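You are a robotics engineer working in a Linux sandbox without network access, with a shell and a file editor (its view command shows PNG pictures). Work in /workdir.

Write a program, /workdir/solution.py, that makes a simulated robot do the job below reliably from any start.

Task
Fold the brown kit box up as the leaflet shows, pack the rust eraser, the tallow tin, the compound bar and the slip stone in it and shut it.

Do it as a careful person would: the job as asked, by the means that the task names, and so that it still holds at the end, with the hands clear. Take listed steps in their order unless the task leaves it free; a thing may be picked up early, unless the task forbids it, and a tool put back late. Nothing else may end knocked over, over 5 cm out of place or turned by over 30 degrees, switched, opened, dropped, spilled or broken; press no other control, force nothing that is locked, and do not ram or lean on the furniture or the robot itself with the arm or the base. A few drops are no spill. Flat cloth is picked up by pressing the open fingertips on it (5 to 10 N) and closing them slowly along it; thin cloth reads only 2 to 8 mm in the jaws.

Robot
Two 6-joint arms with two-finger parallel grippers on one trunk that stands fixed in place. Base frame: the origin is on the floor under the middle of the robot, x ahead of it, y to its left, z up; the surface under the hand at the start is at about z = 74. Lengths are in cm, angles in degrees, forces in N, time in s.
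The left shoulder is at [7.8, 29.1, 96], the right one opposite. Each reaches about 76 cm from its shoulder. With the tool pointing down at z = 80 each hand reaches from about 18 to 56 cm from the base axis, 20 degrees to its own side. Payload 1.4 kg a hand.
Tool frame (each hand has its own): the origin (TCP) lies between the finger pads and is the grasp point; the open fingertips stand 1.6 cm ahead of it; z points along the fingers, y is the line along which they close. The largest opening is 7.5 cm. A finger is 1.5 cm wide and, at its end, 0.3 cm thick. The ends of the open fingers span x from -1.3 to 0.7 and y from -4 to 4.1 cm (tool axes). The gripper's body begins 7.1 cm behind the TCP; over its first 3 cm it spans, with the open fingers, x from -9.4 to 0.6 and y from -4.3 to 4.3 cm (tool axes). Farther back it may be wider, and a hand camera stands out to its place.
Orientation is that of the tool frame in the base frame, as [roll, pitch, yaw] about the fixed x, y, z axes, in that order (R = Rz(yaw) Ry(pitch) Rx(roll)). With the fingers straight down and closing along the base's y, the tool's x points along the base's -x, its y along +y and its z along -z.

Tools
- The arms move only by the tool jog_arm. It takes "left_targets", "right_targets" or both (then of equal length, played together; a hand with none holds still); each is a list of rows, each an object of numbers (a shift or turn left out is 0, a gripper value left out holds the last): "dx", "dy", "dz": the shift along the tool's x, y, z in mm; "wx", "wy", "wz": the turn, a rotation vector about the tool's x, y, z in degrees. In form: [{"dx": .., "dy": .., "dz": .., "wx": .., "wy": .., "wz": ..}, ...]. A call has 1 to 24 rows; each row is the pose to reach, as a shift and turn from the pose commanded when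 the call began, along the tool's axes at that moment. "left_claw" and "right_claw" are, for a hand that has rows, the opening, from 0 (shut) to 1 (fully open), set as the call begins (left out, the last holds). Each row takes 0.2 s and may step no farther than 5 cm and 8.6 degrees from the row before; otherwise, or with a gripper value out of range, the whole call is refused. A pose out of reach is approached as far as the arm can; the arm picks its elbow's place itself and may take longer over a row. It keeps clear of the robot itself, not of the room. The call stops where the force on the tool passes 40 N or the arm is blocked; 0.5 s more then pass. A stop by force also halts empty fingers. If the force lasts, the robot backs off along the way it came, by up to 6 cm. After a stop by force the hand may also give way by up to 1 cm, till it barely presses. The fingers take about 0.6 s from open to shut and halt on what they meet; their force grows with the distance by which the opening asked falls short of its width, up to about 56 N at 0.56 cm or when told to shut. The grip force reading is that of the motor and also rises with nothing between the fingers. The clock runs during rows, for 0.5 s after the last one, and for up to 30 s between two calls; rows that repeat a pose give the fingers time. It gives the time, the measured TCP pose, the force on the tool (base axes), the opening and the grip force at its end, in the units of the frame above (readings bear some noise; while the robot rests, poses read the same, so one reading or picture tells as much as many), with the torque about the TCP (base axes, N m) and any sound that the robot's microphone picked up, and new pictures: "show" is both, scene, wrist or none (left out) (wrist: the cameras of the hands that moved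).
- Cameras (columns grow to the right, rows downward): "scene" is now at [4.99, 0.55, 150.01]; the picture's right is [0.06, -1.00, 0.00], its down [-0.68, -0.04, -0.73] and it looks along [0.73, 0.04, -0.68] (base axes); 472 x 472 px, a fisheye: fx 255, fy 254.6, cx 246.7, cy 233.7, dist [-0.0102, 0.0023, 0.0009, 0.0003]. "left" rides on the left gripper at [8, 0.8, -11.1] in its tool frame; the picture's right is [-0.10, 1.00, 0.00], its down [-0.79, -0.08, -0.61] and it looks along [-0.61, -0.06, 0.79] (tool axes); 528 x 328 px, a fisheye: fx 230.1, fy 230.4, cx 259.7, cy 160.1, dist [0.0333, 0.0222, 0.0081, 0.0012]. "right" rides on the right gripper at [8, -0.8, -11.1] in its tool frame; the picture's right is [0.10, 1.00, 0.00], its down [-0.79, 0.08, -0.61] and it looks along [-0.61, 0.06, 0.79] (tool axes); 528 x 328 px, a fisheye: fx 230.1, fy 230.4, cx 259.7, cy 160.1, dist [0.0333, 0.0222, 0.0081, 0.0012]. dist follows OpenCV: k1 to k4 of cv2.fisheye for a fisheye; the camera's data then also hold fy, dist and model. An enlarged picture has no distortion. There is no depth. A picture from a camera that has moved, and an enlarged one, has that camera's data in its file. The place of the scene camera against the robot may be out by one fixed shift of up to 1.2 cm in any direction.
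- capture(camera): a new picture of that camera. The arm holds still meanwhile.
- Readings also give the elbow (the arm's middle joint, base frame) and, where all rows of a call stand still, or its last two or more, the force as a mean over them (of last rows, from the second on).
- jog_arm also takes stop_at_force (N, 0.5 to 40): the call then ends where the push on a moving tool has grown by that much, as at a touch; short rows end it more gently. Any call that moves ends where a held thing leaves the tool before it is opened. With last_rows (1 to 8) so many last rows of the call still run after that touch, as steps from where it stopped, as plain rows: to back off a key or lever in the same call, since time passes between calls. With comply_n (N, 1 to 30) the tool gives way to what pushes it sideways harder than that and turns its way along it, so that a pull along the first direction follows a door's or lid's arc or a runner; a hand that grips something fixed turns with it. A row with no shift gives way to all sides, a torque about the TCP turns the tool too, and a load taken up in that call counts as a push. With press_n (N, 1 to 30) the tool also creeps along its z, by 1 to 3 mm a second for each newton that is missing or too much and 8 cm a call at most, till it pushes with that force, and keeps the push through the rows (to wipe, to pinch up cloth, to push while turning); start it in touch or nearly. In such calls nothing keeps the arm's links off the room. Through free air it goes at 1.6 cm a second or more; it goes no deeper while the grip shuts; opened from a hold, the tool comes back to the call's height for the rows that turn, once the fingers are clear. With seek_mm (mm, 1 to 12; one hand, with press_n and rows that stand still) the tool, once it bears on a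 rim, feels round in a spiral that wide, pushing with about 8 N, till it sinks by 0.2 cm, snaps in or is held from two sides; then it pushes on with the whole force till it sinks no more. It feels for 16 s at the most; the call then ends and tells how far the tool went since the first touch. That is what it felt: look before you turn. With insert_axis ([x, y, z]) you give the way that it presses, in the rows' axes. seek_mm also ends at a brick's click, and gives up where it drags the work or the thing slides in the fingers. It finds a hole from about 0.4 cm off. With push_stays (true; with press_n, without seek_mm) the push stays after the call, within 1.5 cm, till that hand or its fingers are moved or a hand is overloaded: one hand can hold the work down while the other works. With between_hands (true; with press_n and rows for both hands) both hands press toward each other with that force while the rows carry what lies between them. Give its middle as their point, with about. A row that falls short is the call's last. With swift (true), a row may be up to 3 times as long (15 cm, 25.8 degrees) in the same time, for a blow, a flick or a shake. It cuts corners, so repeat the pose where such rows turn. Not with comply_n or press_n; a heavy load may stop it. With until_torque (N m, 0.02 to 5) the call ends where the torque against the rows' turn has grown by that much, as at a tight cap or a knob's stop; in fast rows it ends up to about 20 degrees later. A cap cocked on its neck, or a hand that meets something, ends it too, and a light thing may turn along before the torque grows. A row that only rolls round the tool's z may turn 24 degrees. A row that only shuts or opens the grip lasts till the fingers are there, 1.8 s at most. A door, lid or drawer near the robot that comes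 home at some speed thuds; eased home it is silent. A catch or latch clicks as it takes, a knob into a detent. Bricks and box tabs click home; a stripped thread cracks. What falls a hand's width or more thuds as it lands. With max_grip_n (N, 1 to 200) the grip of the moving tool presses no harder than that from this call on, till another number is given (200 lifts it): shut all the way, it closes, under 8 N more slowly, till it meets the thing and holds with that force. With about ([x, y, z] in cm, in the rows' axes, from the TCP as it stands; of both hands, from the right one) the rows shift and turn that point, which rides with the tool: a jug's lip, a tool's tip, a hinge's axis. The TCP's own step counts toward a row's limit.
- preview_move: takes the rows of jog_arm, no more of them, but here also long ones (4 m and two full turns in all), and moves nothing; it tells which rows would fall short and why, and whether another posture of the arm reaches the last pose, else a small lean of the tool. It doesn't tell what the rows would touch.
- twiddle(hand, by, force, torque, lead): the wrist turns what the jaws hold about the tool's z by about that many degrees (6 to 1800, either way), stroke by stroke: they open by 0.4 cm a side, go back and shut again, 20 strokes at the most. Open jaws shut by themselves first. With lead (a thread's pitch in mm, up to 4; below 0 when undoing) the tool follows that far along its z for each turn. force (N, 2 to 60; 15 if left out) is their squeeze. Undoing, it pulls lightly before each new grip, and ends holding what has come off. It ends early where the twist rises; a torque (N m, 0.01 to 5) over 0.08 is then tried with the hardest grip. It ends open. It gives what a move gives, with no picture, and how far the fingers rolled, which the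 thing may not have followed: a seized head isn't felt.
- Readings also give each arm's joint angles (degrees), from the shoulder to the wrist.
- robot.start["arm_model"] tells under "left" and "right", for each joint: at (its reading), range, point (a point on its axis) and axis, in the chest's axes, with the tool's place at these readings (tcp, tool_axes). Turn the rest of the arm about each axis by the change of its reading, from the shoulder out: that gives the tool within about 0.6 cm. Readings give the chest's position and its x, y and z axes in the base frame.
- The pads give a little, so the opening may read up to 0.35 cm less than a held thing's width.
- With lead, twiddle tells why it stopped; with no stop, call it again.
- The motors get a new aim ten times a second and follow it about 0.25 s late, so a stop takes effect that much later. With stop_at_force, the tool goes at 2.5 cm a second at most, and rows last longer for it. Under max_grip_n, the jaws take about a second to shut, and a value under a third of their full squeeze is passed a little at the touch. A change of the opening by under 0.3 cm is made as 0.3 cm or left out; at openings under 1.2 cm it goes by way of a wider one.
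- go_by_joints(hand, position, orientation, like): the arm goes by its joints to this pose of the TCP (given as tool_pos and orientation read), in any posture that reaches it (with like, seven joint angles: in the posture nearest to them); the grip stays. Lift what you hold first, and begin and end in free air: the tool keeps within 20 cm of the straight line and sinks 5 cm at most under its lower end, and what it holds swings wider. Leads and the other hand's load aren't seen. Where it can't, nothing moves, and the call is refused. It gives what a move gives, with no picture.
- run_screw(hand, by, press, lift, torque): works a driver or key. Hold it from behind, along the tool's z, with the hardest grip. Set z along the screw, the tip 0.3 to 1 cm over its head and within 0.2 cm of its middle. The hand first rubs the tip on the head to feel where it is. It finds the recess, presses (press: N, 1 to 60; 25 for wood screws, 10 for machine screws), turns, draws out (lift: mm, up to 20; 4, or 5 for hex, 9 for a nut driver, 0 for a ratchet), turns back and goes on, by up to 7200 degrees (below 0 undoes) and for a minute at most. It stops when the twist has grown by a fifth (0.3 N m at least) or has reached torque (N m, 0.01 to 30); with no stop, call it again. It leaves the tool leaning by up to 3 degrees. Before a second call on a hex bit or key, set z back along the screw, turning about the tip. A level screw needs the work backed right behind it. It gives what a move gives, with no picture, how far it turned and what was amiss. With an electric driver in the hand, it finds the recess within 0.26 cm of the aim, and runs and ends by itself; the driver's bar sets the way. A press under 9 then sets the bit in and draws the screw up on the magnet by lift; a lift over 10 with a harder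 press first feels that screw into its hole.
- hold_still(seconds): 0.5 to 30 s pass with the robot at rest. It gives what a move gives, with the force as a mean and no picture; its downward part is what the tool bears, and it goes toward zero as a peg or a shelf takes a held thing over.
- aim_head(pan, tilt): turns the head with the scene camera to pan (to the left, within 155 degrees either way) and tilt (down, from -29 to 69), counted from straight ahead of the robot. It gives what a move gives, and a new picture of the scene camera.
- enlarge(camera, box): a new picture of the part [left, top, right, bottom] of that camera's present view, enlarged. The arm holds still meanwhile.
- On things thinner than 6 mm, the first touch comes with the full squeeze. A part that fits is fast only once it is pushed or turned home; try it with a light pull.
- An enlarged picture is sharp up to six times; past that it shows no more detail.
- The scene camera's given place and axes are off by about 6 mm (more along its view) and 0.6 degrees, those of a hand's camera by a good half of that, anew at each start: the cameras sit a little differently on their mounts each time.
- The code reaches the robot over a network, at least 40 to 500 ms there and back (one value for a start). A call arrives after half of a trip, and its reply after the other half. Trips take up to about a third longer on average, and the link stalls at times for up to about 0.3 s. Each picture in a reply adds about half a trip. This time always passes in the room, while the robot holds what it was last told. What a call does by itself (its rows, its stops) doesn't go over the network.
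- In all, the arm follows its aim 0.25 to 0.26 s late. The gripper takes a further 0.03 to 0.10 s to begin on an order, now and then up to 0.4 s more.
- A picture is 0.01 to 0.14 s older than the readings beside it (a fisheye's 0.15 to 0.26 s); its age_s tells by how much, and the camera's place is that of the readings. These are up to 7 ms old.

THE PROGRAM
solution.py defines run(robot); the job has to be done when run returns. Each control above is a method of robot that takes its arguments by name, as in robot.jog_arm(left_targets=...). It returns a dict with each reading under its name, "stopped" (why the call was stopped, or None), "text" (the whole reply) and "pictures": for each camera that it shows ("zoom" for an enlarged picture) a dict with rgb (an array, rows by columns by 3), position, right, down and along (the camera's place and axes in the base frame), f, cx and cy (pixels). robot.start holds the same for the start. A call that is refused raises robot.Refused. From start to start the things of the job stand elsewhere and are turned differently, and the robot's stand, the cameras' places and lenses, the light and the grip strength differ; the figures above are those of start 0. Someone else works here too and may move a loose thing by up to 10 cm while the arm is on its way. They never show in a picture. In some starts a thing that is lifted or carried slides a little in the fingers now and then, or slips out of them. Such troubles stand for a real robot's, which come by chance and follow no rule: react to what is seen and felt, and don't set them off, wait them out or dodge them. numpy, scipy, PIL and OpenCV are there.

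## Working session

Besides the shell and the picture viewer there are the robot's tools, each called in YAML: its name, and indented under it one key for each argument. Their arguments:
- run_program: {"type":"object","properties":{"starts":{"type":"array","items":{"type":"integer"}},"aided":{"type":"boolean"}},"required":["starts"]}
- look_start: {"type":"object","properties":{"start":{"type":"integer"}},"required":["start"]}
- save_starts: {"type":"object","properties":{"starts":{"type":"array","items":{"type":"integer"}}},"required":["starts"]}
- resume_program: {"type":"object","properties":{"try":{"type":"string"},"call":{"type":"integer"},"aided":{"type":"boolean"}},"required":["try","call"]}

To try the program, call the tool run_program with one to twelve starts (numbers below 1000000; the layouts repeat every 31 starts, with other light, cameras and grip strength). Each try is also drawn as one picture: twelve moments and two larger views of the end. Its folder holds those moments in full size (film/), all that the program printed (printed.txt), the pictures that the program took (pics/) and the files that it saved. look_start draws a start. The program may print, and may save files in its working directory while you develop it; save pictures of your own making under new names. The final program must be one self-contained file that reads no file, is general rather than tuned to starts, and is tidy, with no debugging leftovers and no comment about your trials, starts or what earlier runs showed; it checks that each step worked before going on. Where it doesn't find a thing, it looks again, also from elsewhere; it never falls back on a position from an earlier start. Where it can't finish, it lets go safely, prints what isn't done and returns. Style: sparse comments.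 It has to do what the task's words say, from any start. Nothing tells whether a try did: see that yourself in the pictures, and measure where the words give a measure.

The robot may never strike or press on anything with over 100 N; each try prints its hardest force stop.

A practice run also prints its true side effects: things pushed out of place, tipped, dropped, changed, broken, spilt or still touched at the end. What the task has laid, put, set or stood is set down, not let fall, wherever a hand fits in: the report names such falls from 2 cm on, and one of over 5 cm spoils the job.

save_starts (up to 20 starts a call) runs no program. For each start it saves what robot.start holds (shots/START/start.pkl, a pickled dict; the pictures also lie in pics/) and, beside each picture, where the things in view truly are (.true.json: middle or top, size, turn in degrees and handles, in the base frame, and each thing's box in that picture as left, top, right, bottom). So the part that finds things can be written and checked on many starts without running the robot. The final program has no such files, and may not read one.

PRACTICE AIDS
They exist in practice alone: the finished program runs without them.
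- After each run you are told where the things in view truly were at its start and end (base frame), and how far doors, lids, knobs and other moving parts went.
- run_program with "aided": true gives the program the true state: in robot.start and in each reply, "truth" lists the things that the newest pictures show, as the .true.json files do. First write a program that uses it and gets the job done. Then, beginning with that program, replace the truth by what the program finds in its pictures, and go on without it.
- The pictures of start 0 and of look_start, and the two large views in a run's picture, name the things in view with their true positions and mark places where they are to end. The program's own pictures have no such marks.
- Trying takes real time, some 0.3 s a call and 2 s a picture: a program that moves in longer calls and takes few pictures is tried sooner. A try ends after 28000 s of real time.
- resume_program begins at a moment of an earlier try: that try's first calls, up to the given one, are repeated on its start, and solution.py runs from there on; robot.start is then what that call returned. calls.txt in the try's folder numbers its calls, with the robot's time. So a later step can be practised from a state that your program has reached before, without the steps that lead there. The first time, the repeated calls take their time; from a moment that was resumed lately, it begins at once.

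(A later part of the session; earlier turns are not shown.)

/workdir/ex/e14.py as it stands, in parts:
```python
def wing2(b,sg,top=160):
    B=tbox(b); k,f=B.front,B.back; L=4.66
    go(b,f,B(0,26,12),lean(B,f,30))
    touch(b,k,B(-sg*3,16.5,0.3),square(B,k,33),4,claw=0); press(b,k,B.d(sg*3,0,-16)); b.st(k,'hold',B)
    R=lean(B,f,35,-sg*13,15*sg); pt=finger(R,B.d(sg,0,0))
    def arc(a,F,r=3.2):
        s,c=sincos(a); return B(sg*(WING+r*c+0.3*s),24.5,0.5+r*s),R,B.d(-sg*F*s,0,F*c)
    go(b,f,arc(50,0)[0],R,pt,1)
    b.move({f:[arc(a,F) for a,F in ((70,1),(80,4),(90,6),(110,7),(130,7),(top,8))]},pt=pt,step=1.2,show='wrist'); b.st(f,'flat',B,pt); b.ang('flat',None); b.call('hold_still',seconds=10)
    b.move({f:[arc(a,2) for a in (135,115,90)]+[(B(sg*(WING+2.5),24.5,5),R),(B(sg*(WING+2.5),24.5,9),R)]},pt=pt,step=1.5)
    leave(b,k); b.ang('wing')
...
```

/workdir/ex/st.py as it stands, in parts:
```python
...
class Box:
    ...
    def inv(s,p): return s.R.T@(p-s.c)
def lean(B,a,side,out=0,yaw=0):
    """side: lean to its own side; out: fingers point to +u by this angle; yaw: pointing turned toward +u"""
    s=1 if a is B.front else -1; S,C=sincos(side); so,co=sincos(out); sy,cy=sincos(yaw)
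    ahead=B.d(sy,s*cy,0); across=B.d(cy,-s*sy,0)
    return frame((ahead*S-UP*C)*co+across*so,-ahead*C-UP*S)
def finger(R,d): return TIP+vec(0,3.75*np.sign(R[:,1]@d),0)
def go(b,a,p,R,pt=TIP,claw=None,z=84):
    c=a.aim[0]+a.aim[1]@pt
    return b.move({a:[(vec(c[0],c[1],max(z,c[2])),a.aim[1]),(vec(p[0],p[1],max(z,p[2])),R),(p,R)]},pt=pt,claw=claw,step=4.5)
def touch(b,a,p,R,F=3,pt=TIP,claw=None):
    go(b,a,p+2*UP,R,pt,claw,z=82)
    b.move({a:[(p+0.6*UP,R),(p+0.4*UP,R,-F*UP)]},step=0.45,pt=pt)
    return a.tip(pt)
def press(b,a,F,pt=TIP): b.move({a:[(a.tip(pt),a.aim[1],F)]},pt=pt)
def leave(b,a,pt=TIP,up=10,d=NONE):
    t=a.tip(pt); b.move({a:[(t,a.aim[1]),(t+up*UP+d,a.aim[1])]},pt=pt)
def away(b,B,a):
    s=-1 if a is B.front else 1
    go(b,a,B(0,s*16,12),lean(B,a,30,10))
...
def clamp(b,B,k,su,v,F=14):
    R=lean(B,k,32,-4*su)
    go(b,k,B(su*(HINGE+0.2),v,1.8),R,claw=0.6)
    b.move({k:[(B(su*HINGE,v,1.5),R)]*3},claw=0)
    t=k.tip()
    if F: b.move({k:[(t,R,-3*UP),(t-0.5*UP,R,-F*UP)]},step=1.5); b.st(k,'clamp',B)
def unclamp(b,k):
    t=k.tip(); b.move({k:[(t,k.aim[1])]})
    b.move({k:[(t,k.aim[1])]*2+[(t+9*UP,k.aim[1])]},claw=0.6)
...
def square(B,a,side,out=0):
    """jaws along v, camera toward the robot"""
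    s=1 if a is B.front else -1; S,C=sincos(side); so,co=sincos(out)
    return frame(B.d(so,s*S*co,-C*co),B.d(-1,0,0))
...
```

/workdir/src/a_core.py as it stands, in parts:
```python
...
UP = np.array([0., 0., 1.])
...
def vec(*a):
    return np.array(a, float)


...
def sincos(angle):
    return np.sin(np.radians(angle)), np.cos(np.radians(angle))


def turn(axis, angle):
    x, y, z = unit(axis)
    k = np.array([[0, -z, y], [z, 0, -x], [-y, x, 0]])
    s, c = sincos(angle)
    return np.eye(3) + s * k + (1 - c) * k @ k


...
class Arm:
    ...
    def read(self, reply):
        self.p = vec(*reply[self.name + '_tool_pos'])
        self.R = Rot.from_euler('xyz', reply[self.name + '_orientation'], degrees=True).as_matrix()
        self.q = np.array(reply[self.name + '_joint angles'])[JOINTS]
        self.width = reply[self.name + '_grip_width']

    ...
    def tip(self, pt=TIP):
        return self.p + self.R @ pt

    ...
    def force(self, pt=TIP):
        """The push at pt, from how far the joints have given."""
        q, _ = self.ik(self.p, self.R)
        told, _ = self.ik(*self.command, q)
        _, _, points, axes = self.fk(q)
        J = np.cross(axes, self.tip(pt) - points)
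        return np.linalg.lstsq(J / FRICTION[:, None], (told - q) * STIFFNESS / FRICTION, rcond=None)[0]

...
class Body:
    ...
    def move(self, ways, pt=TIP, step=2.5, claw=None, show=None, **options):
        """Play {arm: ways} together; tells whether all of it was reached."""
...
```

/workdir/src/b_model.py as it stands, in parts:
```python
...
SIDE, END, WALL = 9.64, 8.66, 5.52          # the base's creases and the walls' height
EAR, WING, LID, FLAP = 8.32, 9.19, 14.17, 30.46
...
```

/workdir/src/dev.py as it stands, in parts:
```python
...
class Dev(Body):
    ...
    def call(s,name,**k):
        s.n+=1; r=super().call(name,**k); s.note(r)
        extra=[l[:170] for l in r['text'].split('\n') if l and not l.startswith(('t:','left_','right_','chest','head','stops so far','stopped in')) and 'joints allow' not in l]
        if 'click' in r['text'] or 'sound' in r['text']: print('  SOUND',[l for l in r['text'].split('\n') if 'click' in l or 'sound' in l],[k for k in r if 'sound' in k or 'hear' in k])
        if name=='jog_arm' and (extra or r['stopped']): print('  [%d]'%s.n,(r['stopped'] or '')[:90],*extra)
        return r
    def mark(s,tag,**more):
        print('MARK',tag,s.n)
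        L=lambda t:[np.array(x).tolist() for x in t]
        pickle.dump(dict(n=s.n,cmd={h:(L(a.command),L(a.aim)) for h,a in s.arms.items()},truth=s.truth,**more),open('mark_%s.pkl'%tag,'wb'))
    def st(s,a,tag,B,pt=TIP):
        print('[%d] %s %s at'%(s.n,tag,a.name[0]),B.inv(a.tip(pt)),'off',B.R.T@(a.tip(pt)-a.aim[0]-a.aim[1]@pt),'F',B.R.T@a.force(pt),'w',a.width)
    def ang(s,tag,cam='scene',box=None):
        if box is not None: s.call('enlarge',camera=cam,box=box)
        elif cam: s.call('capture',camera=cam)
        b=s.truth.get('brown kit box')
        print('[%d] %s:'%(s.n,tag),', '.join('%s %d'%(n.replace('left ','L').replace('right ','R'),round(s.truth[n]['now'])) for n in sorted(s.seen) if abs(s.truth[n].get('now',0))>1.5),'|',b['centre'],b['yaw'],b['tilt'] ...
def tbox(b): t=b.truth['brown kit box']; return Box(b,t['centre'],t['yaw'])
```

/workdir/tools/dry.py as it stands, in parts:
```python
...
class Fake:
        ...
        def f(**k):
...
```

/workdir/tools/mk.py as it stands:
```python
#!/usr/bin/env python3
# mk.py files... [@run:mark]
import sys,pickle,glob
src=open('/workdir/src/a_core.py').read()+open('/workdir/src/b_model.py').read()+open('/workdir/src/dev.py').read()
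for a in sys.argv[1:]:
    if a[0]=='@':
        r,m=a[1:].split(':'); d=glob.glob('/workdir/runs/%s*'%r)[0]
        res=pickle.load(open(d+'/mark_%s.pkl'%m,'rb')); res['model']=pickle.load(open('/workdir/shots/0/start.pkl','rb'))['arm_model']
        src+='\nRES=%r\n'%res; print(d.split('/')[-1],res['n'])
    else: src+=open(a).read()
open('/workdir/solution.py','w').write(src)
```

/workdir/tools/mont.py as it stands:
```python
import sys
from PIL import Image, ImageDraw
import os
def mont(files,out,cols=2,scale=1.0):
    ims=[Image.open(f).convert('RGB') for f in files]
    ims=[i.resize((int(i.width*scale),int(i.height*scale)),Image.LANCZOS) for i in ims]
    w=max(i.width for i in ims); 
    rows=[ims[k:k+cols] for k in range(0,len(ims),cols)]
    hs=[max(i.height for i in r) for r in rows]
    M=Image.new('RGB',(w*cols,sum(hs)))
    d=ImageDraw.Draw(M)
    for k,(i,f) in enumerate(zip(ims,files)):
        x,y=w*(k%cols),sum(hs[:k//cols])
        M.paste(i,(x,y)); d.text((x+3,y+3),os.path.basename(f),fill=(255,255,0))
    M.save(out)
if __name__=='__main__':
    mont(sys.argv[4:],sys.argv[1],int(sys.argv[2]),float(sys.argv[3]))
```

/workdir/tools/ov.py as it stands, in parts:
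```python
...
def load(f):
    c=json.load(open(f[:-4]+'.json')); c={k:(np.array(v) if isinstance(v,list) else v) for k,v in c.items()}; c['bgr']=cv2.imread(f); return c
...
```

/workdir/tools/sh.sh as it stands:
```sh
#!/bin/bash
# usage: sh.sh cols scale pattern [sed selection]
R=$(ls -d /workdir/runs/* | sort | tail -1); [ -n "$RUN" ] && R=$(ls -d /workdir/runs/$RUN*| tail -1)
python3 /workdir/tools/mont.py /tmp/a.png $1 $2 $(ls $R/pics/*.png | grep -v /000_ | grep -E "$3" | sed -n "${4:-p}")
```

View /tmp/a.png

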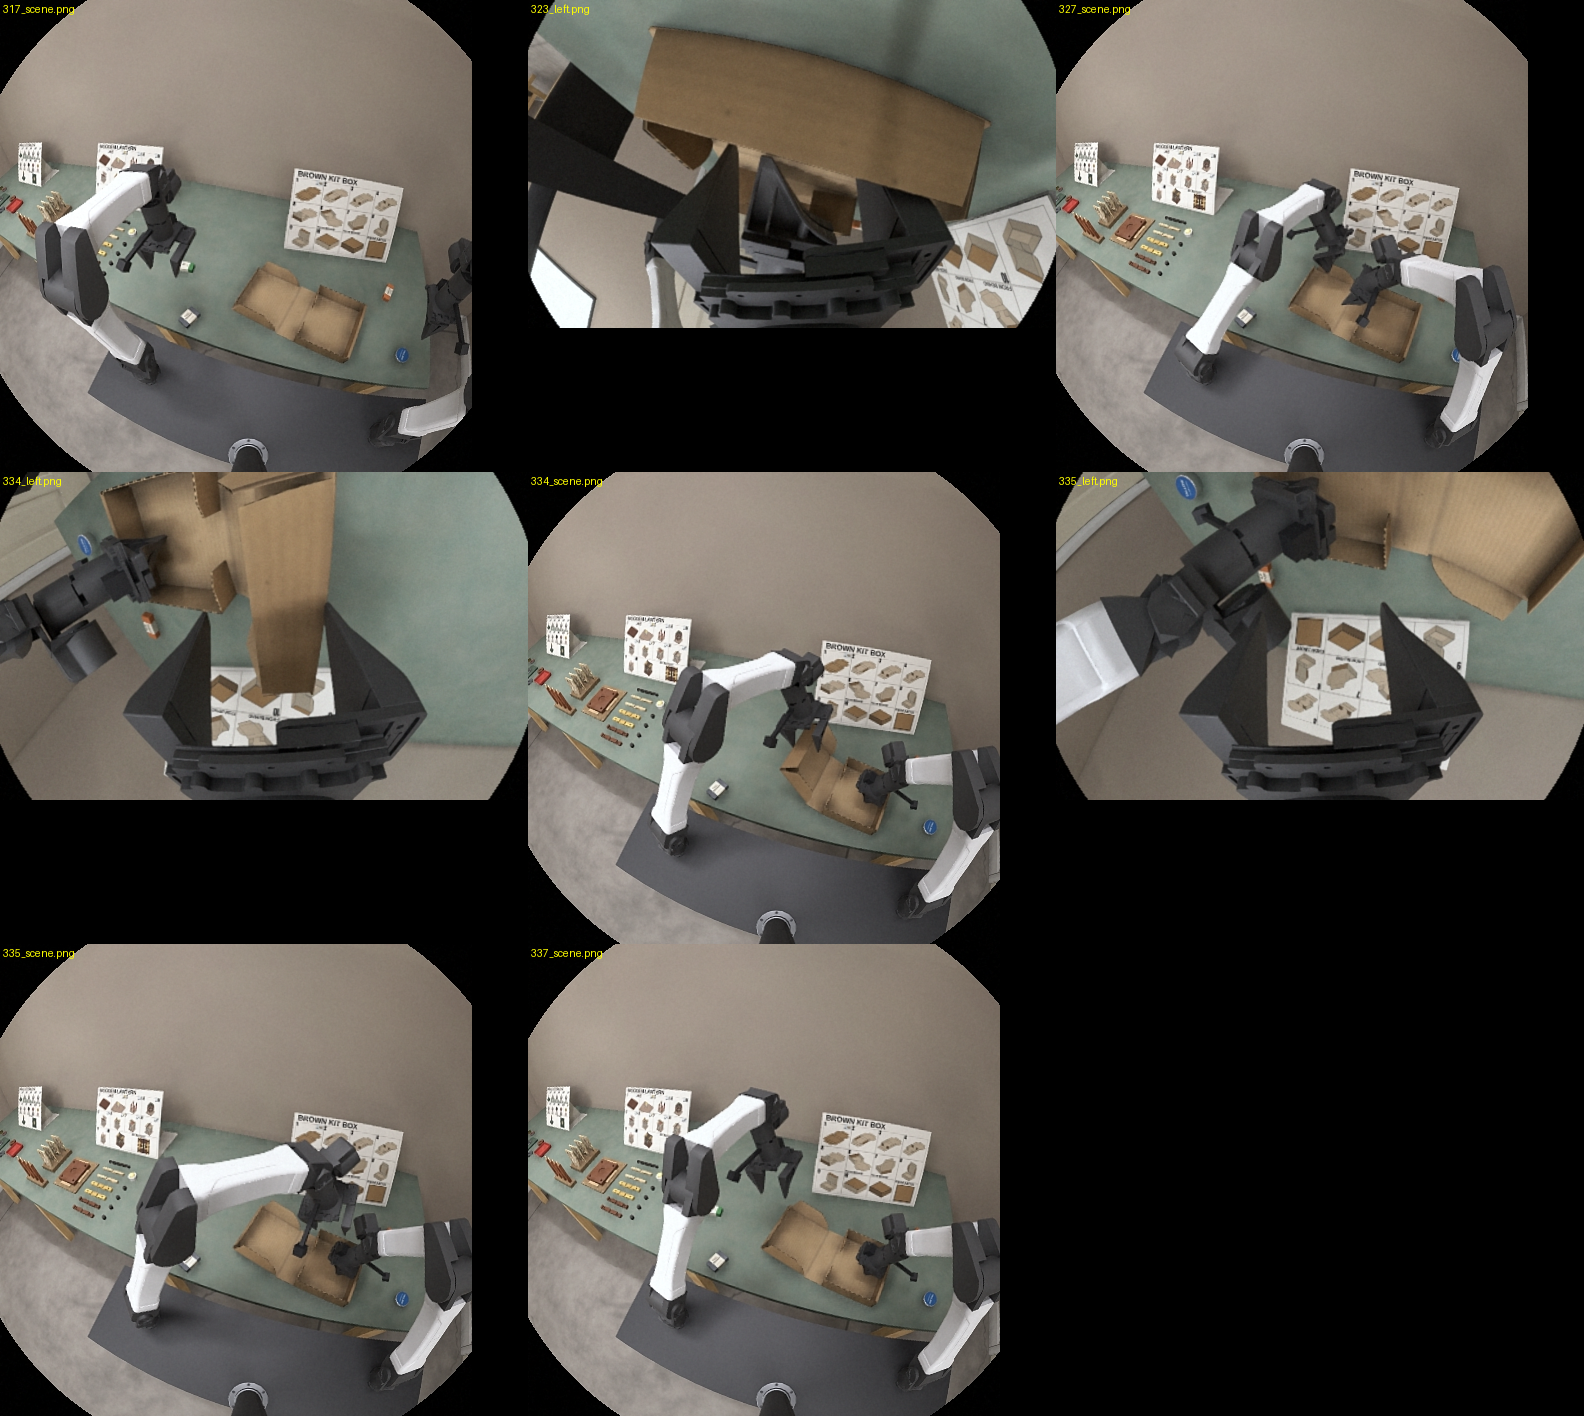

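```bash
cd /workdir; cat > ex/e15.py <<'E'
def swing(b,f,H,out,R,pt,r0,a1,M):
    """pushes a flap round its crease H (flat toward out) up to a1, a little at a time"""
    for i in range(16):
        d=f.tip(pt)-H; x,z=d@out,d[2]; a=np.degrees(np.arctan2(z,x))%360; r=np.hypot(x,z)
        print('   swing a %.0f r %.1f M %.0f'%(a,r,M),f.force(pt))
        if a>a1-4: break
        if i and a<last+5: M*=1.15
        last=a; s,c=sincos(min(a+15,a1)); s2,c2=sincos(a+10); F=M/max(r,r0)
        b.move({f:[(H+r0*(out*c+UP*s),R,F*(UP*c2-out*s2))]*2},pt=pt,step=1.5)
def wing2(b,sg,top=160):
    B=tbox(b); k,f=B.front,B.back; L=4.66
    leave(b,k); go(b,f,B(0,28,14),lean(B,f,30))
    touch(b,k,B(-sg*3,16.5,0.8),square(B,k,33),4,claw=0); press(b,k,B.d(sg*3,0,-16)); b.st(k,'hold',B)
    R=lean(B,f,35,-sg*13,15*sg); pt=finger(R,B.d(sg,0,0))
    def arc(a,F,r=3.2):
        s,c=sincos(a); return B(sg*(WING+r*c+0.3*s),24,0.6+r*s),R,B.d(-sg*F*s,0,F*c)
    go(b,f,arc(45,0)[0],R,pt,1)
    b.move({f:[arc(a,F) for a,F in ((70,1),(80,3))]},pt=pt,step=1.2)
    swing(b,f,B(sg*WING,24,0.6),B.d(sg,0,0),R,pt,3.0,top,16); b.ang('flat','left'); b.call('hold_still',seconds=10)
    b.move({f:[arc(a,2) for a in (135,115,90)]+[(B(sg*(WING+2.5),24,5),R),(B(sg*(WING+2.5),24,9),R)]},pt=pt,step=1.5)
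    leave(b,k); b.ang('wing')
def lidup(b):
    B=tbox(b); f,k=B.front,B.back
    go(b,k,B(0,34,12),square(B,k,50),claw=0); touch(b,f,B(0,-1,0.3),square(B,f,33),4,claw=0); press(b,f,B.d(0,2,-16)); b.st(f,'hold',B)
    def A(w,l,d,F,ln,bias=0):
        s,c=sincos(w); s2,c2=sincos(w+l)
        return B(0,END+WALL*c+d*c2+0.4*s2,0.15+WALL*s+d*s2-0.4*c2),square(B,k,ln),B.d(0,-F*s2+bias*c2,F*c2+bias*s2)
    R=square(B,k,62)
    b.move({k:[(B(0,34,3),R),(B(0,32,1.2),R),(B(0,28,1.2),R),A(5,20,14,1,65),A(15,26,13.5,2,68),A(30,28,13,2.2,70)]},step=1.5,show='scene'); b.ang('30',None); b.st(k,'30',B)
    b.move({k:[A(w,28,13,2.3,70) for w in (45,60)]},step=1.5,show='scene'); b.ang('60',None); b.st(k,'60',B)
    b.move({k:[A(w,28,13,2.3,65) for w in (75,90)]},step=1.5,show='scene'); b.ang('90',None); b.st(k,'90',B); b.mark('up')
def run(robot):
    b=Dev(robot)
    wing2(b,1); b.mark('w'); lidup(b)
E
python3 tools/mk.py ex/st.py ex/lid.py ex/e15.py @037:up; python3 tools/dry.py 38.5 -13.2 -12 | grep -v swing | tail -40
```

```text
037_start1 285
   ! 287 go:290 wing2:469 run:491 [('limit', 1.0, 'l', 'j3', 0.0)]
MARK w 301
   ! 302 go:290 lidup:481 run:491 [('limit', 3.0, 'l', 'j3', 3.0)]
MARK up 308
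```

resume_program:
  try: "037_start1"
  call: 285
  aided: true

```text
start 1: the program ran to its end; ended at 818 s after 21 calls; force stops 0; side effects: care box is still touched; care box lid is still touched; care box roll is still touched; care box inner is still touched; picture: runs/038_start1/film.png
truly, at the start (base frame, cm): brown kit box middle [43.0, -5.8, 74.1], turned 5.0 degrees; rust eraser middle [28.8, 29.8, 75.0], turned -16.0 degrees; brown kit box inside top [43.0, -5.7, 74.3], turned 5.0 degrees; tallow tin middle [32.6, -39.8, 75.0], turned 162.0 degrees; compound bar middle [45.7, 39.8, 75.0], turned -84.0 degrees; slip stone middle [56.1, -33.9, 74.9], turned 162.0 degrees; brown kit box left front ear middle [31.7, -18.2, 74.1], turned to -0.0 degrees (shut 90.0, open 0.0); brown kit box left side middle [30.7, -7.0, 74.1], turned to 0.0 degrees (shut 90.0, open 0.0); brown kit box left back ear middle [29.6, 4.2, 74.1], turned to 0.0 degrees (shut 90.0, open 0.0); brown kit box left lid wing middle [29.6, 15.7, 74.1], turned to 0.0 degrees (shut 90.0, open 0.0); brown kit box front wall middle [44.1, -17.2, 74.1], turned to -0.0 degrees (shut 90.0, open 0.0); brown kit box wall top middle [44.4, -20.3, 74.1], turned to -0.0 degrees (shut 90.0, open 0.0); brown kit box inner wall middle [44.7, -23.3, 74.1], turned to -0.0 degrees (shut 90.0, open 0.0); brown kit box back wall middle [41.9, 5.5, 74.1], turned to -0.0 degrees (shut 90.0, open 0.0); brown kit box lid middle [40.9, 16.4, 74.1], turned to 0.0 degrees (shut 90.0, open 0.0); brown kit box lid flap middle [39.9, 26.8, 74.1], turned to 0.0 degrees (shut 90.0, open 0.0)
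truly, at the end (base frame, cm): brown kit box middle [38.6, -13.3, 74.1], turned -11.0 degrees; rust eraser middle [28.2, 30.0, 75.0], turned -20.0 degrees; brown kit box inside top [38.7, -13.2, 74.3], turned -11.0 degrees; tallow tin middle [32.6, -39.8, 75.0], turned 162.0 degrees; slip stone middle [56.1, -33.9, 74.9], turned 162.0 degrees; brown kit box lid flap middle [38.9, -12.0, 89.1], turned to 98.6 degrees (shut 90.0, open 0.0); brown kit box inner wall middle [37.1, -21.2, 77.0], turned to 94.4 degrees (shut 90.0, open 0.0); brown kit box front wall middle [37.0, -21.9, 76.9], turned to 89.5 degrees (shut 90.0, open 0.0); brown kit box wall top middle [37.1, -21.5, 79.7], turned to 84.8 degrees (shut 90.0, open 0.0); brown kit box lid middle [40.1, -5.6, 84.3], turned to 85.6 degrees (shut 90.0, open 0.0); brown kit box left front ear middle [30.4, -20.3, 77.0], turned to 89.6 degrees (shut 90.0, open 0.0); brown kit box left side middle [29.1, -11.5, 76.9], turned to 88.9 degrees (shut 90.0, open 0.0); brown kit box right side middle [48.2, -15.2, 76.9], turned to 88.9 degrees (shut 90.0, open 0.0); brown kit box left lid wing middle [31.4, -5.8, 83.4], turned to 108.2 degrees (shut 90.0, open 0.0); brown kit box left back ear middle [32.0, -6.0, 76.9], turned to 142.8 degrees (shut 90.0, open 0.0); brown kit box right back ear middle [47.6, -9.0, 76.9], turned to 143.9 degrees (shut 90.0, open 0.0)
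truly, parts that move: brown kit box left front ear turns from 90 (shut) to 0 (open) degrees: -0 at the start, -0 to 89.6 on the way, 89.6 at the end; brown kit box left side turns from 90 (shut) to 0 (open) degrees: 0 at the start, 0 to 89 on the way, 88.9 at the end; brown kit box left back ear turns from 90 (shut) to 0 (open) degrees: 0 at the start, 0 to 142.8 on the way, 142.8 at the end; brown kit box left lid wing turns from 90 (shut) to 0 (open) degrees: 0 at the start, 0 to 108.2 on the way, 108.2 at the end; brown kit box front wall turns from 90 (shut) to 0 (open) degrees: -0 at the start, -0 to 89.5 on the way, 89.5 at the end; brown kit box wall top turns from 90 (shut) to 0 (open) degrees: -0 at the start, -0 to 85 on the way, 84.8 at the end; brown kit box inner wall turns from 90 (shut) to 0 (open) degrees: -0 at the start, -0 to 94.4 on the way, 94.4 at the end; brown kit box back wall turns from 90 (shut) to 0 (open) degrees: -0 at the start, -0.1 to 1.6 on the way, 1.6 at the end
[290] hold r at [-2.9 16.   0.3] off [ 0.1 -0.2 -0.5] F [  2.9  -0.3 -14.4] w 0.0
   swing a 98 r 2.4 M 16 [-1.3  1.   2.2]
   swing a 148 r 3.6 M 16 [-2.6  1.2 -0.1]
   swing a 168 r 3.7 M 16 [-0.4  0.3 -3.7]
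[295] flat: inner wall 94, Lback ear 93, Llid wing 103, Lside 89, lid flap 99, Rback ear 103, Rlid wing 172, Rside 89 | [38.5, -13.2, 74.4] -12.0 2
[299] wing: Lback ear 93, Llid wing 103, Lside 89, lid 5, lid flap 99, Rback ear 98, Rlid wing 103, Rside 89, wall top 85 | [38.5, -13.2, 74.1] -12.0 0
MARK w 299
[303] hold r at [ 0.4 -2.2  0. ] off [-0.  -0.7 -0.5] F [ -0.3   3.3 -14. ] w 0.0
[304] 30: front wall 90, inner wall 94, Llid wing 103, Lside 89, lid 42, lid flap 99, Rback ear 98, Rlid wing 103, Rside 89, wall top 85 | [38.6, -13.3, 74.2] -11.0 0
[304] 30 l at [-0.2 20.1 13.9] off [-0.2 -0.6  0.1] F [0.2 0.5 1.1] w 0.0
[305] 60: front wall 90, inner wall 94, Llid wing 103, Lside 89, lid 73, lid flap 99, Rback ear 98, Rlid wing 103, Rside 89, wall top 85 | [38.6, -13.3, 74.1] -11.0 0
[305] 60 l at [-0.4 11.7 18. ] off [-0.4 -0.6  0.1] F [-1.   1.2 -0.7] w 0.0
[306] 90: front wall 90, inner wall 94, Lback ear 143, Llid wing 108, Lside 89, lid 86, lid flap 99, Rback ear 144, Rside 89, wall top 85 | [38.6, -13.3, 74.1] -11.0 0
[306] 90 l at [-0.2  2.8 17.3] off [-0.2 -0.1  0. ] F [-0.2 -1.1 -1.4] w 0.0
MARK up 306
```

```bash
cd /workdir; cat > ex/e16.py <<'E'
def wl(b,B):
    l=b.truth['lid']; _,v,z=B.inv(vec(*l['centre'])); a=np.radians(l['now'])
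    w=np.degrees(np.arctan2(z-0.15,v-END)-np.arctan2(8.15*np.sin(a),WALL+8.15*np.cos(a)))
    print('    wall %.0f lid %.0f'%(w,l['now']),'lid' in b.seen)
def run(robot):
    b=Dev(robot); B=tbox(b); f,k=B.front,B.back
    def A(w,l,d,F,ln,bias=0):
        s,c=sincos(w); s2,c2=sincos(w+l)
        return B(0,END+WALL*c+d*c2+0.4*s2,0.15+WALL*s+d*s2-0.4*c2),square(B,k,ln),B.d(0,-F*s2+bias*c2,F*c2+bias*s2)
    R=square(B,k,65)
    b.move({k:[(B(0,12,17),R),(B(0,24,13),R),(B(0,24,6),R)]},show='scene'); b.ang('rest',None); wl(b,B)
    def C(w,F,r=7.3): s,c=sincos(w); return B(0,END+r*c,0.15+r*s),R,B.d(0,-F*s,F*c)
    b.move({k:[C(25,0,8),C(35,2),C(45,4),C(60,4.5),C(75,4.5),C(90,4.5)]},step=1.5,show='scene'); b.ang('90',None); b.st(k,'90',B); wl(b,B)
    b.move({k:[C(100,6)]},step=1.5,show='scene'); b.ang('100',None); b.st(k,'100',B); wl(b,B)
    b.call('hold_still',seconds=15)
    b.move({k:[C(80,1),C(60,0),(B(0,18,8),R)]},step=1.5,show='scene'); b.ang('rest',None); wl(b,B); b.mark('wall')
    leave(b,f,up=8,d=B.d(0,-3,0)); b.ang('free'); wl(b,B); B=tbox(b)
    touch(b,f,B(0,-8.5,5.8),square(B,f,35),4); press(b,f,B.d(0,3,-14)); b.st(f,'hold',B)
    b.move({k:[A(45,42,6,0,65),A(55,44,6,1,65),A(70,48,7,2,65),A(90,52,7,3,55)]},step=1.5,show='scene'); b.ang('52',None); b.st(k,'52',B); wl(b,B); b.mark('in')
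    b.move({k:[A(90,65,8,3,45,1),A(90,72,8,3,40,1)]},step=1.5,show='both'); b.ang('72',None); b.st(k,'72',B); wl(b,B)
    b.move({k:[A(90,80,8,4,35,1),A(90,90,8,5,35,1)]},step=1.5,show='both'); b.ang('90',None); b.st(k,'90',B); wl(b,B); b.mark('down')
    press(b,k,B.d(0,-2,-14)); b.ang('14N'); b.st(k,'14',B); wl(b,B)
    leave(b,k); b.ang('free'); wl(b,B)
E
python3 - <<'E'
import json,glob
print([ (t['name'],list(t.keys())) for t in json.load(open(glob.glob('/workdir/shots/1/pics/*scene.true.json')[0]))][:8] if 0 else open(glob.glob('/workdir/shots/1/pics/*scene.true.json')[0]).read()[-700:])
E
python3 tools/mk.py ex/st.py ex/e16.py @038:up; python3 tools/dry.py 38.5 -13.2 -12 | grep -v swing | tail -40
```

```text
shut_open": [90.0, 0.0], "box": [348, 302, 371, 344]}, {"name": "brown kit box back wall", "centre": [41.9, 5.5, 74.1], "moves": "turns", "axis": [1.0, 0.09, 0.0], "pivot": [42.2, 2.8, 74.1], "now": -0.0, "shut_open": [90.0, 0.0], "box": [261, 285, 284, 333]}, {"name": "brown kit box lid", "centre": [40.9, 16.4, 74.1], "moves": "turns", "axis": [1.0, 0.09, 0.0], "pivot": [41.7, 8.3, 74.1], "now": 0.0, "shut_open": [90.0, 0.0], "box": [211, 271, 267, 328]}, {"name": "brown kit box lid flap", "centre": [39.9, 26.8, 74.1], "handles": [[39.8, 28.4, 74.1]], "moves": "turns", "axis": [1.0, 0.09, 0.0], "pivot": [40.1, 24.5, 74.1], "now": 0.0, "shut_open": [90.0, 0.0], "box": [198, 272, 227, 316]}]}
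038_start1 306
    wall 42 lid 86 False
    wall 42 lid 86 False
    wall 42 lid 86 False
    wall 42 lid 86 False
MARK wall 311
    wall 42 lid 86 False
    wall 42 lid 86 False
MARK in 316
    wall 42 lid 86 False
    wall 42 lid 86 False
MARK down 318
    wall 42 lid 86 False
    wall 42 lid 86 False
```

resume_program:
  try: "038_start1"
  call: 306
  aided: true

```text
start 1: the program ran to its end; ended at 865 s after 17 calls; force stops 0; side effects: care box front is still touched; care box lid is still touched; picture: runs/039_start1/film.png
truly, at the start (base frame, cm): brown kit box middle [43.0, -5.8, 74.1], turned 5.0 degrees; rust eraser middle [28.8, 29.8, 75.0], turned -16.0 degrees; brown kit box inside top [43.0, -5.7, 74.3], turned 5.0 degrees; tallow tin middle [32.6, -39.8, 75.0], turned 162.0 degrees; compound bar middle [45.7, 39.8, 75.0], turned -84.0 degrees; slip stone middle [56.1, -33.9, 74.9], turned 162.0 degrees; brown kit box left front ear middle [31.7, -18.2, 74.1], turned to -0.0 degrees (shut 90.0, open 0.0); brown kit box left side middle [30.7, -7.0, 74.1], turned to 0.0 degrees (shut 90.0, open 0.0); brown kit box left back ear middle [29.6, 4.2, 74.1], turned to 0.0 degrees (shut 90.0, open 0.0); brown kit box left lid wing middle [29.6, 15.7, 74.1], turned to 0.0 degrees (shut 90.0, open 0.0); brown kit box front wall middle [44.1, -17.2, 74.1], turned to -0.0 degrees (shut 90.0, open 0.0); brown kit box wall top middle [44.4, -20.3, 74.1], turned to -0.0 degrees (shut 90.0, open 0.0); brown kit box inner wall middle [44.7, -23.3, 74.1], turned to -0.0 degrees (shut 90.0, open 0.0); brown kit box back wall middle [41.9, 5.5, 74.1], turned to -0.0 degrees (shut 90.0, open 0.0); brown kit box lid middle [40.9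, 16.4, 74.1], turned to 0.0 degrees (shut 90.0, open 0.0); brown kit box lid flap middle [39.9, 26.8, 74.1], turned to 0.0 degrees (shut 90.0, open 0.0)
truly, at the end (base frame, cm): brown kit box middle [39.1, -16.7, 74.2], turned -16.0 degrees; rust eraser middle [28.2, 30.0, 75.0], turned -20.0 degrees; brown kit box inside top [39.1, -16.6, 74.3], turned -16.0 degrees; tallow tin middle [32.6, -39.8, 75.0], turned 162.0 degrees; compound bar middle [45.7, 39.8, 75.0], turned -84.0 degrees; slip stone middle [56.1, -33.9, 74.9], turned 162.0 degrees; brown kit box front wall middle [36.7, -25.1, 76.9], turned to 89.5 degrees (shut 90.0, open 0.0); brown kit box inner wall middle [36.9, -24.4, 77.0], turned to 94.4 degrees (shut 90.0, open 0.0); brown kit box wall top middle [36.8, -24.8, 79.7], turned to 84.8 degrees (shut 90.0, open 0.0); brown kit box lid flap middle [38.9, -17.2, 90.9], turned to 98.6 degrees (shut 90.0, open 0.0); brown kit box left front ear middle [30.4, -22.9, 76.8], turned to 89.6 degrees (shut 90.0, open 0.0); brown kit box lid middle [40.7, -11.1, 85.9], turned to 56.8 degrees (shut 90.0, open 0.0); brown kit box left lid wing middle [31.9, -10.5, 85.0], turned to 107.9 degrees (shut 90.0, open 0.0); brown kit box right lid wing middle [48.4, -15.2, 85.0], turned to 107.9 degrees (shut 90.0, open 0.0); brown kit box left side middle [29.8, -14.1, 76.9], turned to 91.4 degrees (shut 90.0, open 0.0); brown kit box right side middle [48.3, -19.4, 76.9], turned to 91.4 degrees (shut 90.0, open 0.0)
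truly, parts that move: brown kit box left front ear turns from 90 (shut) to 0 (open) degrees: -0 at the start, -0 to 89.6 on the way, 89.6 at the end; brown kit box left side turns from 90 (shut) to 0 (open) degrees: 0 at the start, 0 to 91.4 on the way, 91.4 at the end; brown kit box left back ear turns from 90 (shut) to 0 (open) degrees: 0 at the start, 0 to 159.1 on the way, 96.3 at the end; brown kit box left lid wing turns from 90 (shut) to 0 (open) degrees: 0 at the start, 0 to 172 on the way, 107.9 at the end; brown kit box front wall turns from 90 (shut) to 0 (open) degrees: -0 at the start, -0 to 89.5 on the way, 89.5 at the end; brown kit box wall top turns from 90 (shut) to 0 (open) degrees: -0 at the start, -0 to 84.8 on the way, 84.8 at the end; brown kit box inner wall turns from 90 (shut) to 0 (open) degrees: -0 at the start, -0 to 94.4 on the way, 94.4 at the end; brown kit box back wall turns from 90 (shut) to 0 (open) degrees: -0 at the start, -0 to 81.6 on the way, 68.9 at the end
lap 99, Rlid wing 103, Rside 89, wall top 85 | [38.7, -13.3, 74.1] -11.0 0
    wall 14 lid 40 True
[308] 90: back wall 61, front wall 90, inner wall 94, Lback ear 152, Lfront ear 90, Llid wing 108, Lside 89, lid 73, Rside 89, wall top 85 | [38.7, -13.4, 74.1] -11.0 0
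[308] 90 l at [-0.4  8.   8.6] off [-0.4 -0.6  1.2] F [ 0.3 -2.8 -2.5] w 0.0
    wall 62 lid 73 True
[309] 100: back wall 68, front wall 90, inner wall 94, Lback ear 159, Lfront ear 90, Llid wing 108, Lside 89, lid 73, Rside 89, wall top 85 | [38.7, -13.4, 74.1] -11.0 0
[309] 100 l at [-0.4  6.9  8.6] off [-0.4 -0.5  1.2] F [ 0.  -4.5 -3.6] w 0.0
    wall 69 lid 73 True
[311] rest: back wall 34, front wall 90, inner wall 94, Lfront ear 90, Llid wing 103, Lside 89, lid 44, lid flap 99, Rside 89, wall top 85 | [38.7, -13.5, 74.1] -11.0 0
    wall 34 lid 44 True
MARK wall 311
[313] free: back wall 33, front wall 90, inner wall 94, Lfront ear 90, Llid wing 103, Lside 89, lid 42, lid flap 99, Rlid wing 103, wall top 85 | [38.9, -14.2, 74.1] -13.0 0
    wall 36 lid 42 True
[316] hold r at [ -1.6 -10.4   2.5] off [-1.3 -1.3 -2.9] F [ 0.3 -1.   0.2] w 0.0
[317] 52: back wall 69, front wall 90, inner wall 94, Lback ear 132, Lfront ear 90, Llid wing 103, lid 58, lid flap 99, Rlid wing 103, wall top 85 | [39.0, -16.8, 74.1] -15.0 0
[317] 52 l at [ 0.3  4.1 10.9] off [0.3 0.7 0.6] F [ 0.2 -5.  -4.6] w 0.0
    wall 80 lid 58 True
MARK in 317
[318] 72: back wall 81, front wall 90, inner wall 94, Lback ear 140, Llid wing 127, Lside 91, lid 59, lid flap 99, Rback ear 140, Rlid wing 127, wall top 85 | [39.0, -17.0, 74.1] -16.0 0
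[318] 72 l at [ 0.3  1.7 10.2] off [0.3 0.5 1.7] F [ 0.5 -5.5 -7.3] w 0.0
    wall 91 lid 59 True
[319] 90: back wall 81, front wall 90, inner wall 94, Lback ear 113, Lfront ear 90, Llid wing 172, Lside 91, lid 92, Rback ear 113, Rlid wing 172, wall top 85 | [39.0, -17.0, 74.1] -16.0 0
[319] 90 l at [0.3 0.2 6.9] off [ 0.3 -0.4  0.9] F [ 0.3 -1.2 -6. ] w 0.0
    wall 90 lid 92 True
MARK down 319
[321] 14N: back wall 82, front wall 90, inner wall 94, Lback ear 114, Lfront ear 90, Llid wing 172, Lside 91, lid 91, Rback ear 114, Rlid wing 172, wall top 85 | [39.0, -17.0, 74.1] -16.0 0
[321] 14 l at [0.2 0.2 6.7] off [-0.1 -0.  -0.3] F [ -0.   -1.6 -13.2] w 0.0
    wall 90 lid 91 True
[323] free: back wall 69, front wall 90, inner wall 94, Lfront ear 90, Llid wing 108, Lside 91, lid 57, lid flap 99, Rlid wing 108, Rside 91, wall top 85 | [39.1, -16.7, 74.2] -16.0 0
    wall 80 lid 57 True
```

```bash
cd /workdir; ls runs/039_start1/pics | grep png | tr '\n' ' '; tools/sh.sh 3 1 'left|right|scene' '6,$p'
```

```text
364_scene.png 365_scene.png 366_scene.png 367_scene.png 369_scene.png 371_scene.png 375_scene.png 376_left.png 376_scene.png 377_left.png 377_scene.png 379_scene.png 381_scene.png 
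```

View /tmp/a.png

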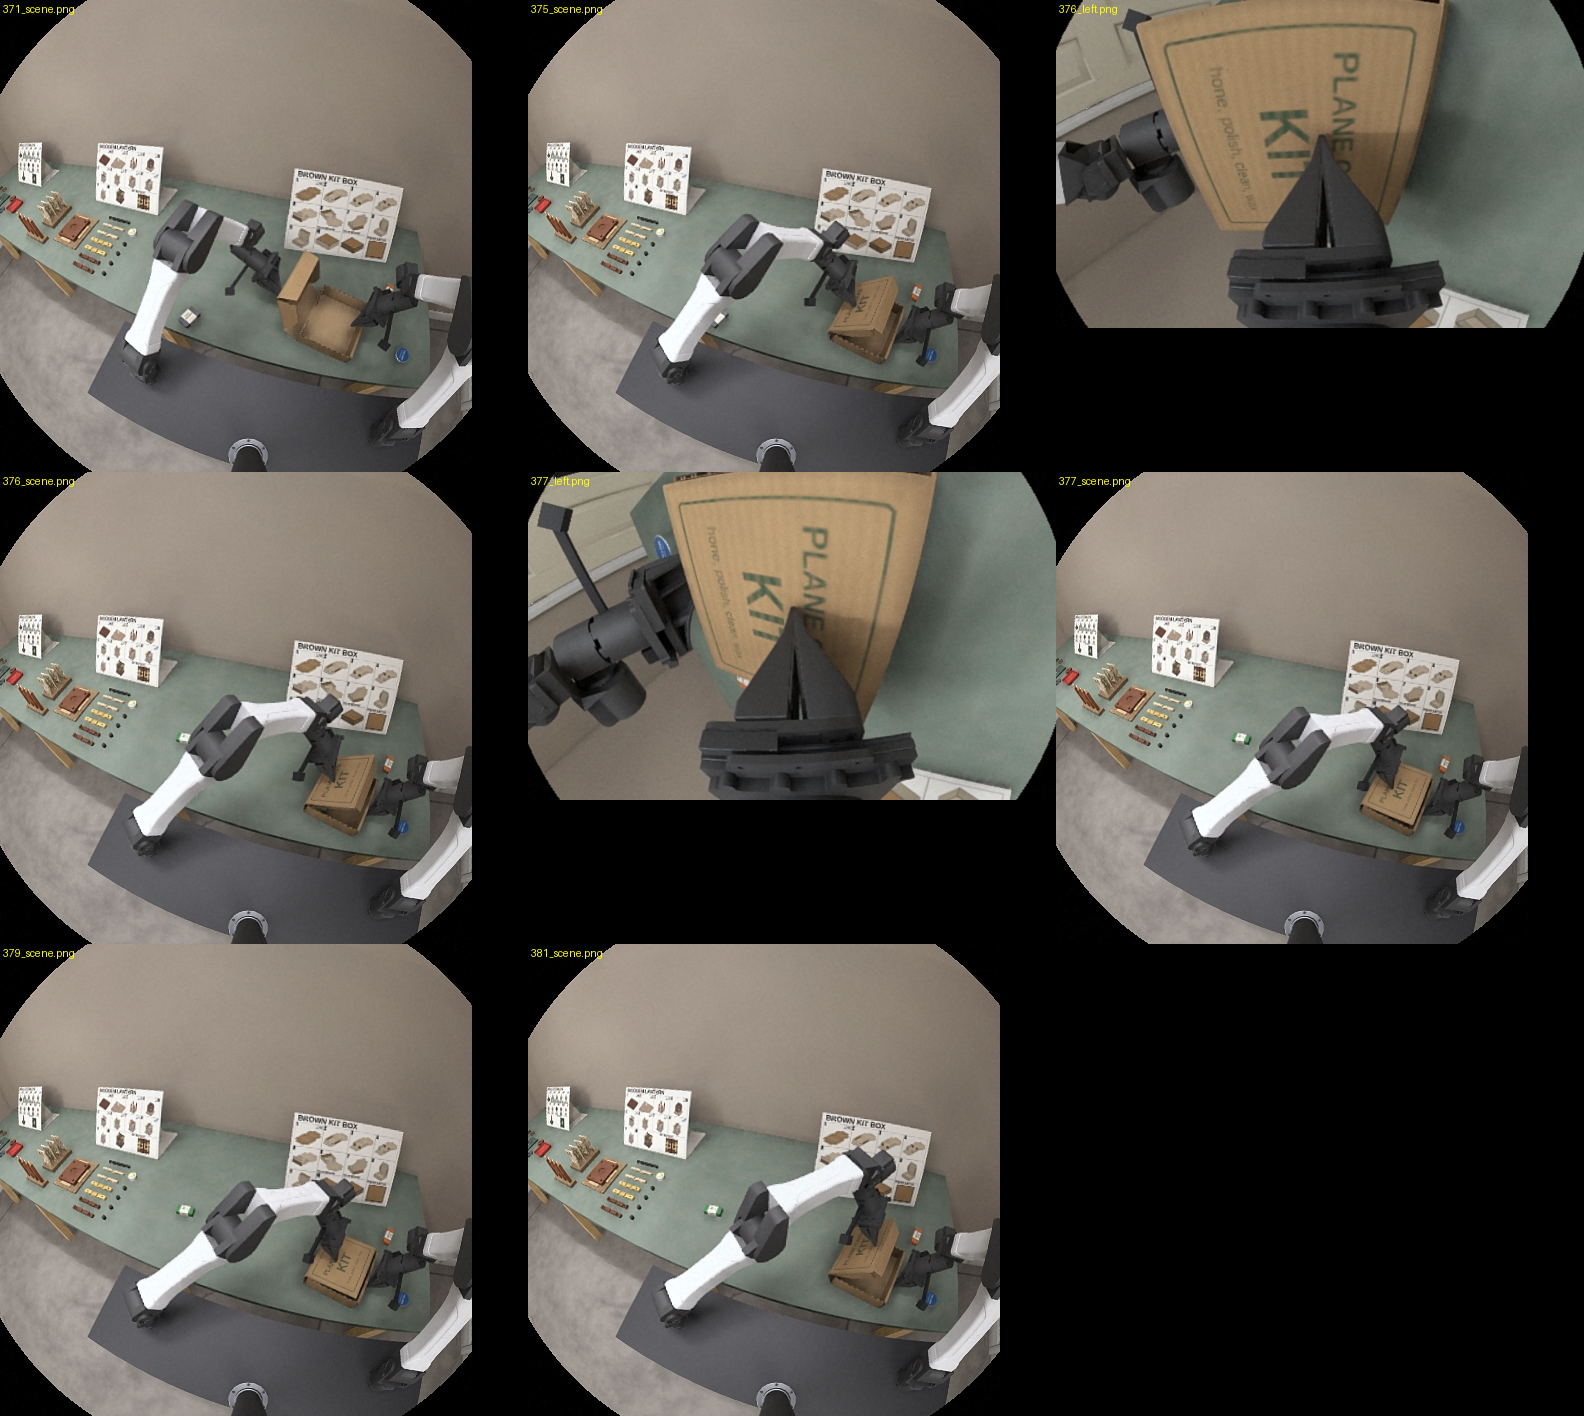

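```bash
cd /workdir; python3 - <<'E'
s=open('ex/e15.py').read(); s=s[:s.index('def lidup')].replace("leave(b,k); go(b,f,B(0,28,14)","go(b,f,B(0,28,14)").replace("16.5,0.8","16.5,0.3")
t=open('ex/e16.py').read(); s+=t[:t.index('def run')]
s+='''
def preback(b,top=32):
    B=tbox(b); f,k=B.front,B.back
    touch(b,k,B(0,12,0.3),lean(B,k,35),4,claw=0); press(b,k,-15*UP); b.st(k,'hold',B)
    clamp(b,B,f,-1,-3,0)
    H=B(0,END,0); t=f.tip(); R=f.aim[1]; ax=np.cross(B.d(0,-1,0),UP)
    def W(a,F): Q=turn(ax,a); return H+Q@(t-H),turn(ax,a*0.6)@R,Q@UP*F
    b.move({f:[W(a,min(a/4,2.5)) for a in (4,8,12,20,top)]},step=1.5,show='scene'); b.ang('tilt',None); b.st(f,'top',B)
    b.call('hold_still',seconds=2)
    b.move({f:[W(20,1),W(10,0)]},step=1.5)
    b.move({k:[(k.tip(),k.aim[1],-2*UP),(k.tip()+5*UP,k.aim[1]),(k.tip()+12*UP,k.aim[1])],f:[W(10,0),W(5,0),W(0,0)]},step=1); unclamp(b,f); b.ang('set')
def LA(B,k,w,l,d,F,ln,bias=0):
    s,c=sincos(w); s2,c2=sincos(w+l)
    return B(0,END+WALL*c+d*c2+0.4*s2,0.15+WALL*s+d*s2-0.4*c2),square(B,k,ln),B.d(0,-F*s2+bias*c2,F*c2+bias*s2)
def back(b):
    B=tbox(b); f,k=B.front,B.back; A=lambda *a:LA(B,k,*a)
    go(b,k,B(0,34,12),square(B,k,50),claw=0,z=88); touch(b,f,B(0,-1,0.3),square(B,f,30),4,claw=0); press(b,f,B.d(0,2,-16)); b.st(f,'hold',B)
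    R=square(B,k,62)
    b.move({k:[(B(0,34,3),R),(B(0,32,1.2),R),(B(0,28.5,1.2),R),A(10,2,14.3,1,65),A(20,5,14,1.5,68),A(35,5,13.5,1.5,70)]},step=1.5,show='scene'); b.ang('35',None); b.st(k,'35',B); wl(b,B)
    b.move({k:[A(w,5,13.5,1.5,70) for w in (45,60,75,90)]},step=1.5,show='scene'); b.ang('90',None); b.st(k,'90',B); wl(b,B)
    b.move({k:[A(90,l,13.5,2,65) for l in (15,30)]},step=1.5,show='scene'); b.ang('90',None); b.st(k,'90',B); wl(b,B)
    b.call('hold_still',seconds=20)
    b.move({k:[A(90,10,13.5,0,68),A(70,10,13.5,0,70),A(50,8,13.5,0,70),A(35,8,13.5,0,70)]},show='scene'); b.ang('rest',None); wl(b,B)
    leave(b,f); b.ang('free'); wl(b,B)
def shut(b):
    B=tbox(b); f,k=B.front,B.back; A=lambda *a:LA(B,k,*a)
    R=square(B,f,45); go(b,f,B(0,-11,4),R); b.move({f:[(B(0,-9,4),R)]},step=0.7); b.st(f,'stop',B)
    b.move({k:[A(50,12,13.5,0.3,70),A(70,18,13.5,0.7,70),A(90,28,13,1.2,65),A(90,40,12.5,1.5,55)]},step=1.5,show='scene'); b.ang('40',None); b.st(k,'40',B); wl(b,B); b.mark('in')
    b.move({k:[A(90,55,12,1.5,45),A(90,70,12,2,40,0.5)]},step=1.5,show='both'); b.ang('70',None); b.st(k,'70',B); wl(b,B)
    b.move({k:[A(90,80,12,3,35,1),A(90,90,12,4,35,1)]},step=1.5,show='both'); b.ang('90',None); b.st(k,'90',B); wl(b,B); b.mark('down')
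    press(b,k,B.d(0,-2,-14)); b.ang('14N'); b.st(k,'14',B); wl(b,B)
    leave(b,k,up=14); b.ang('free'); wl(b,B)
'''
open('ex/lid2.py','w').write(s)
open('ex/e17.py','w').write('''
def run(robot):
    b=Dev(robot)
    wing2(b,1); b.mark('w'); B=tbox(b); away(b,B,B.front); preback(b); b.mark('pre'); back(b); b.mark('back'); shut(b)
''')
E
python3 tools/mk.py ex/st.py ex/lid2.py ex/e17.py @036:flap; python3 tools/dry.py 38.5 -13.2 -12 | grep -v -E 'swing|wall' | tail -40
```

```text
036_start1 265
MARK w 280
MARK pre 292
   ! 293 go:290 back:453 run:472 [('limit', 3.0, 'l', 'j3', 12.0)]
MARK back 302
MARK in 305
MARK down 307
   ! 309 leave:297 shut:468 run:472 [('limit', -1.0, 'l', 'j2', 8.0)]
```

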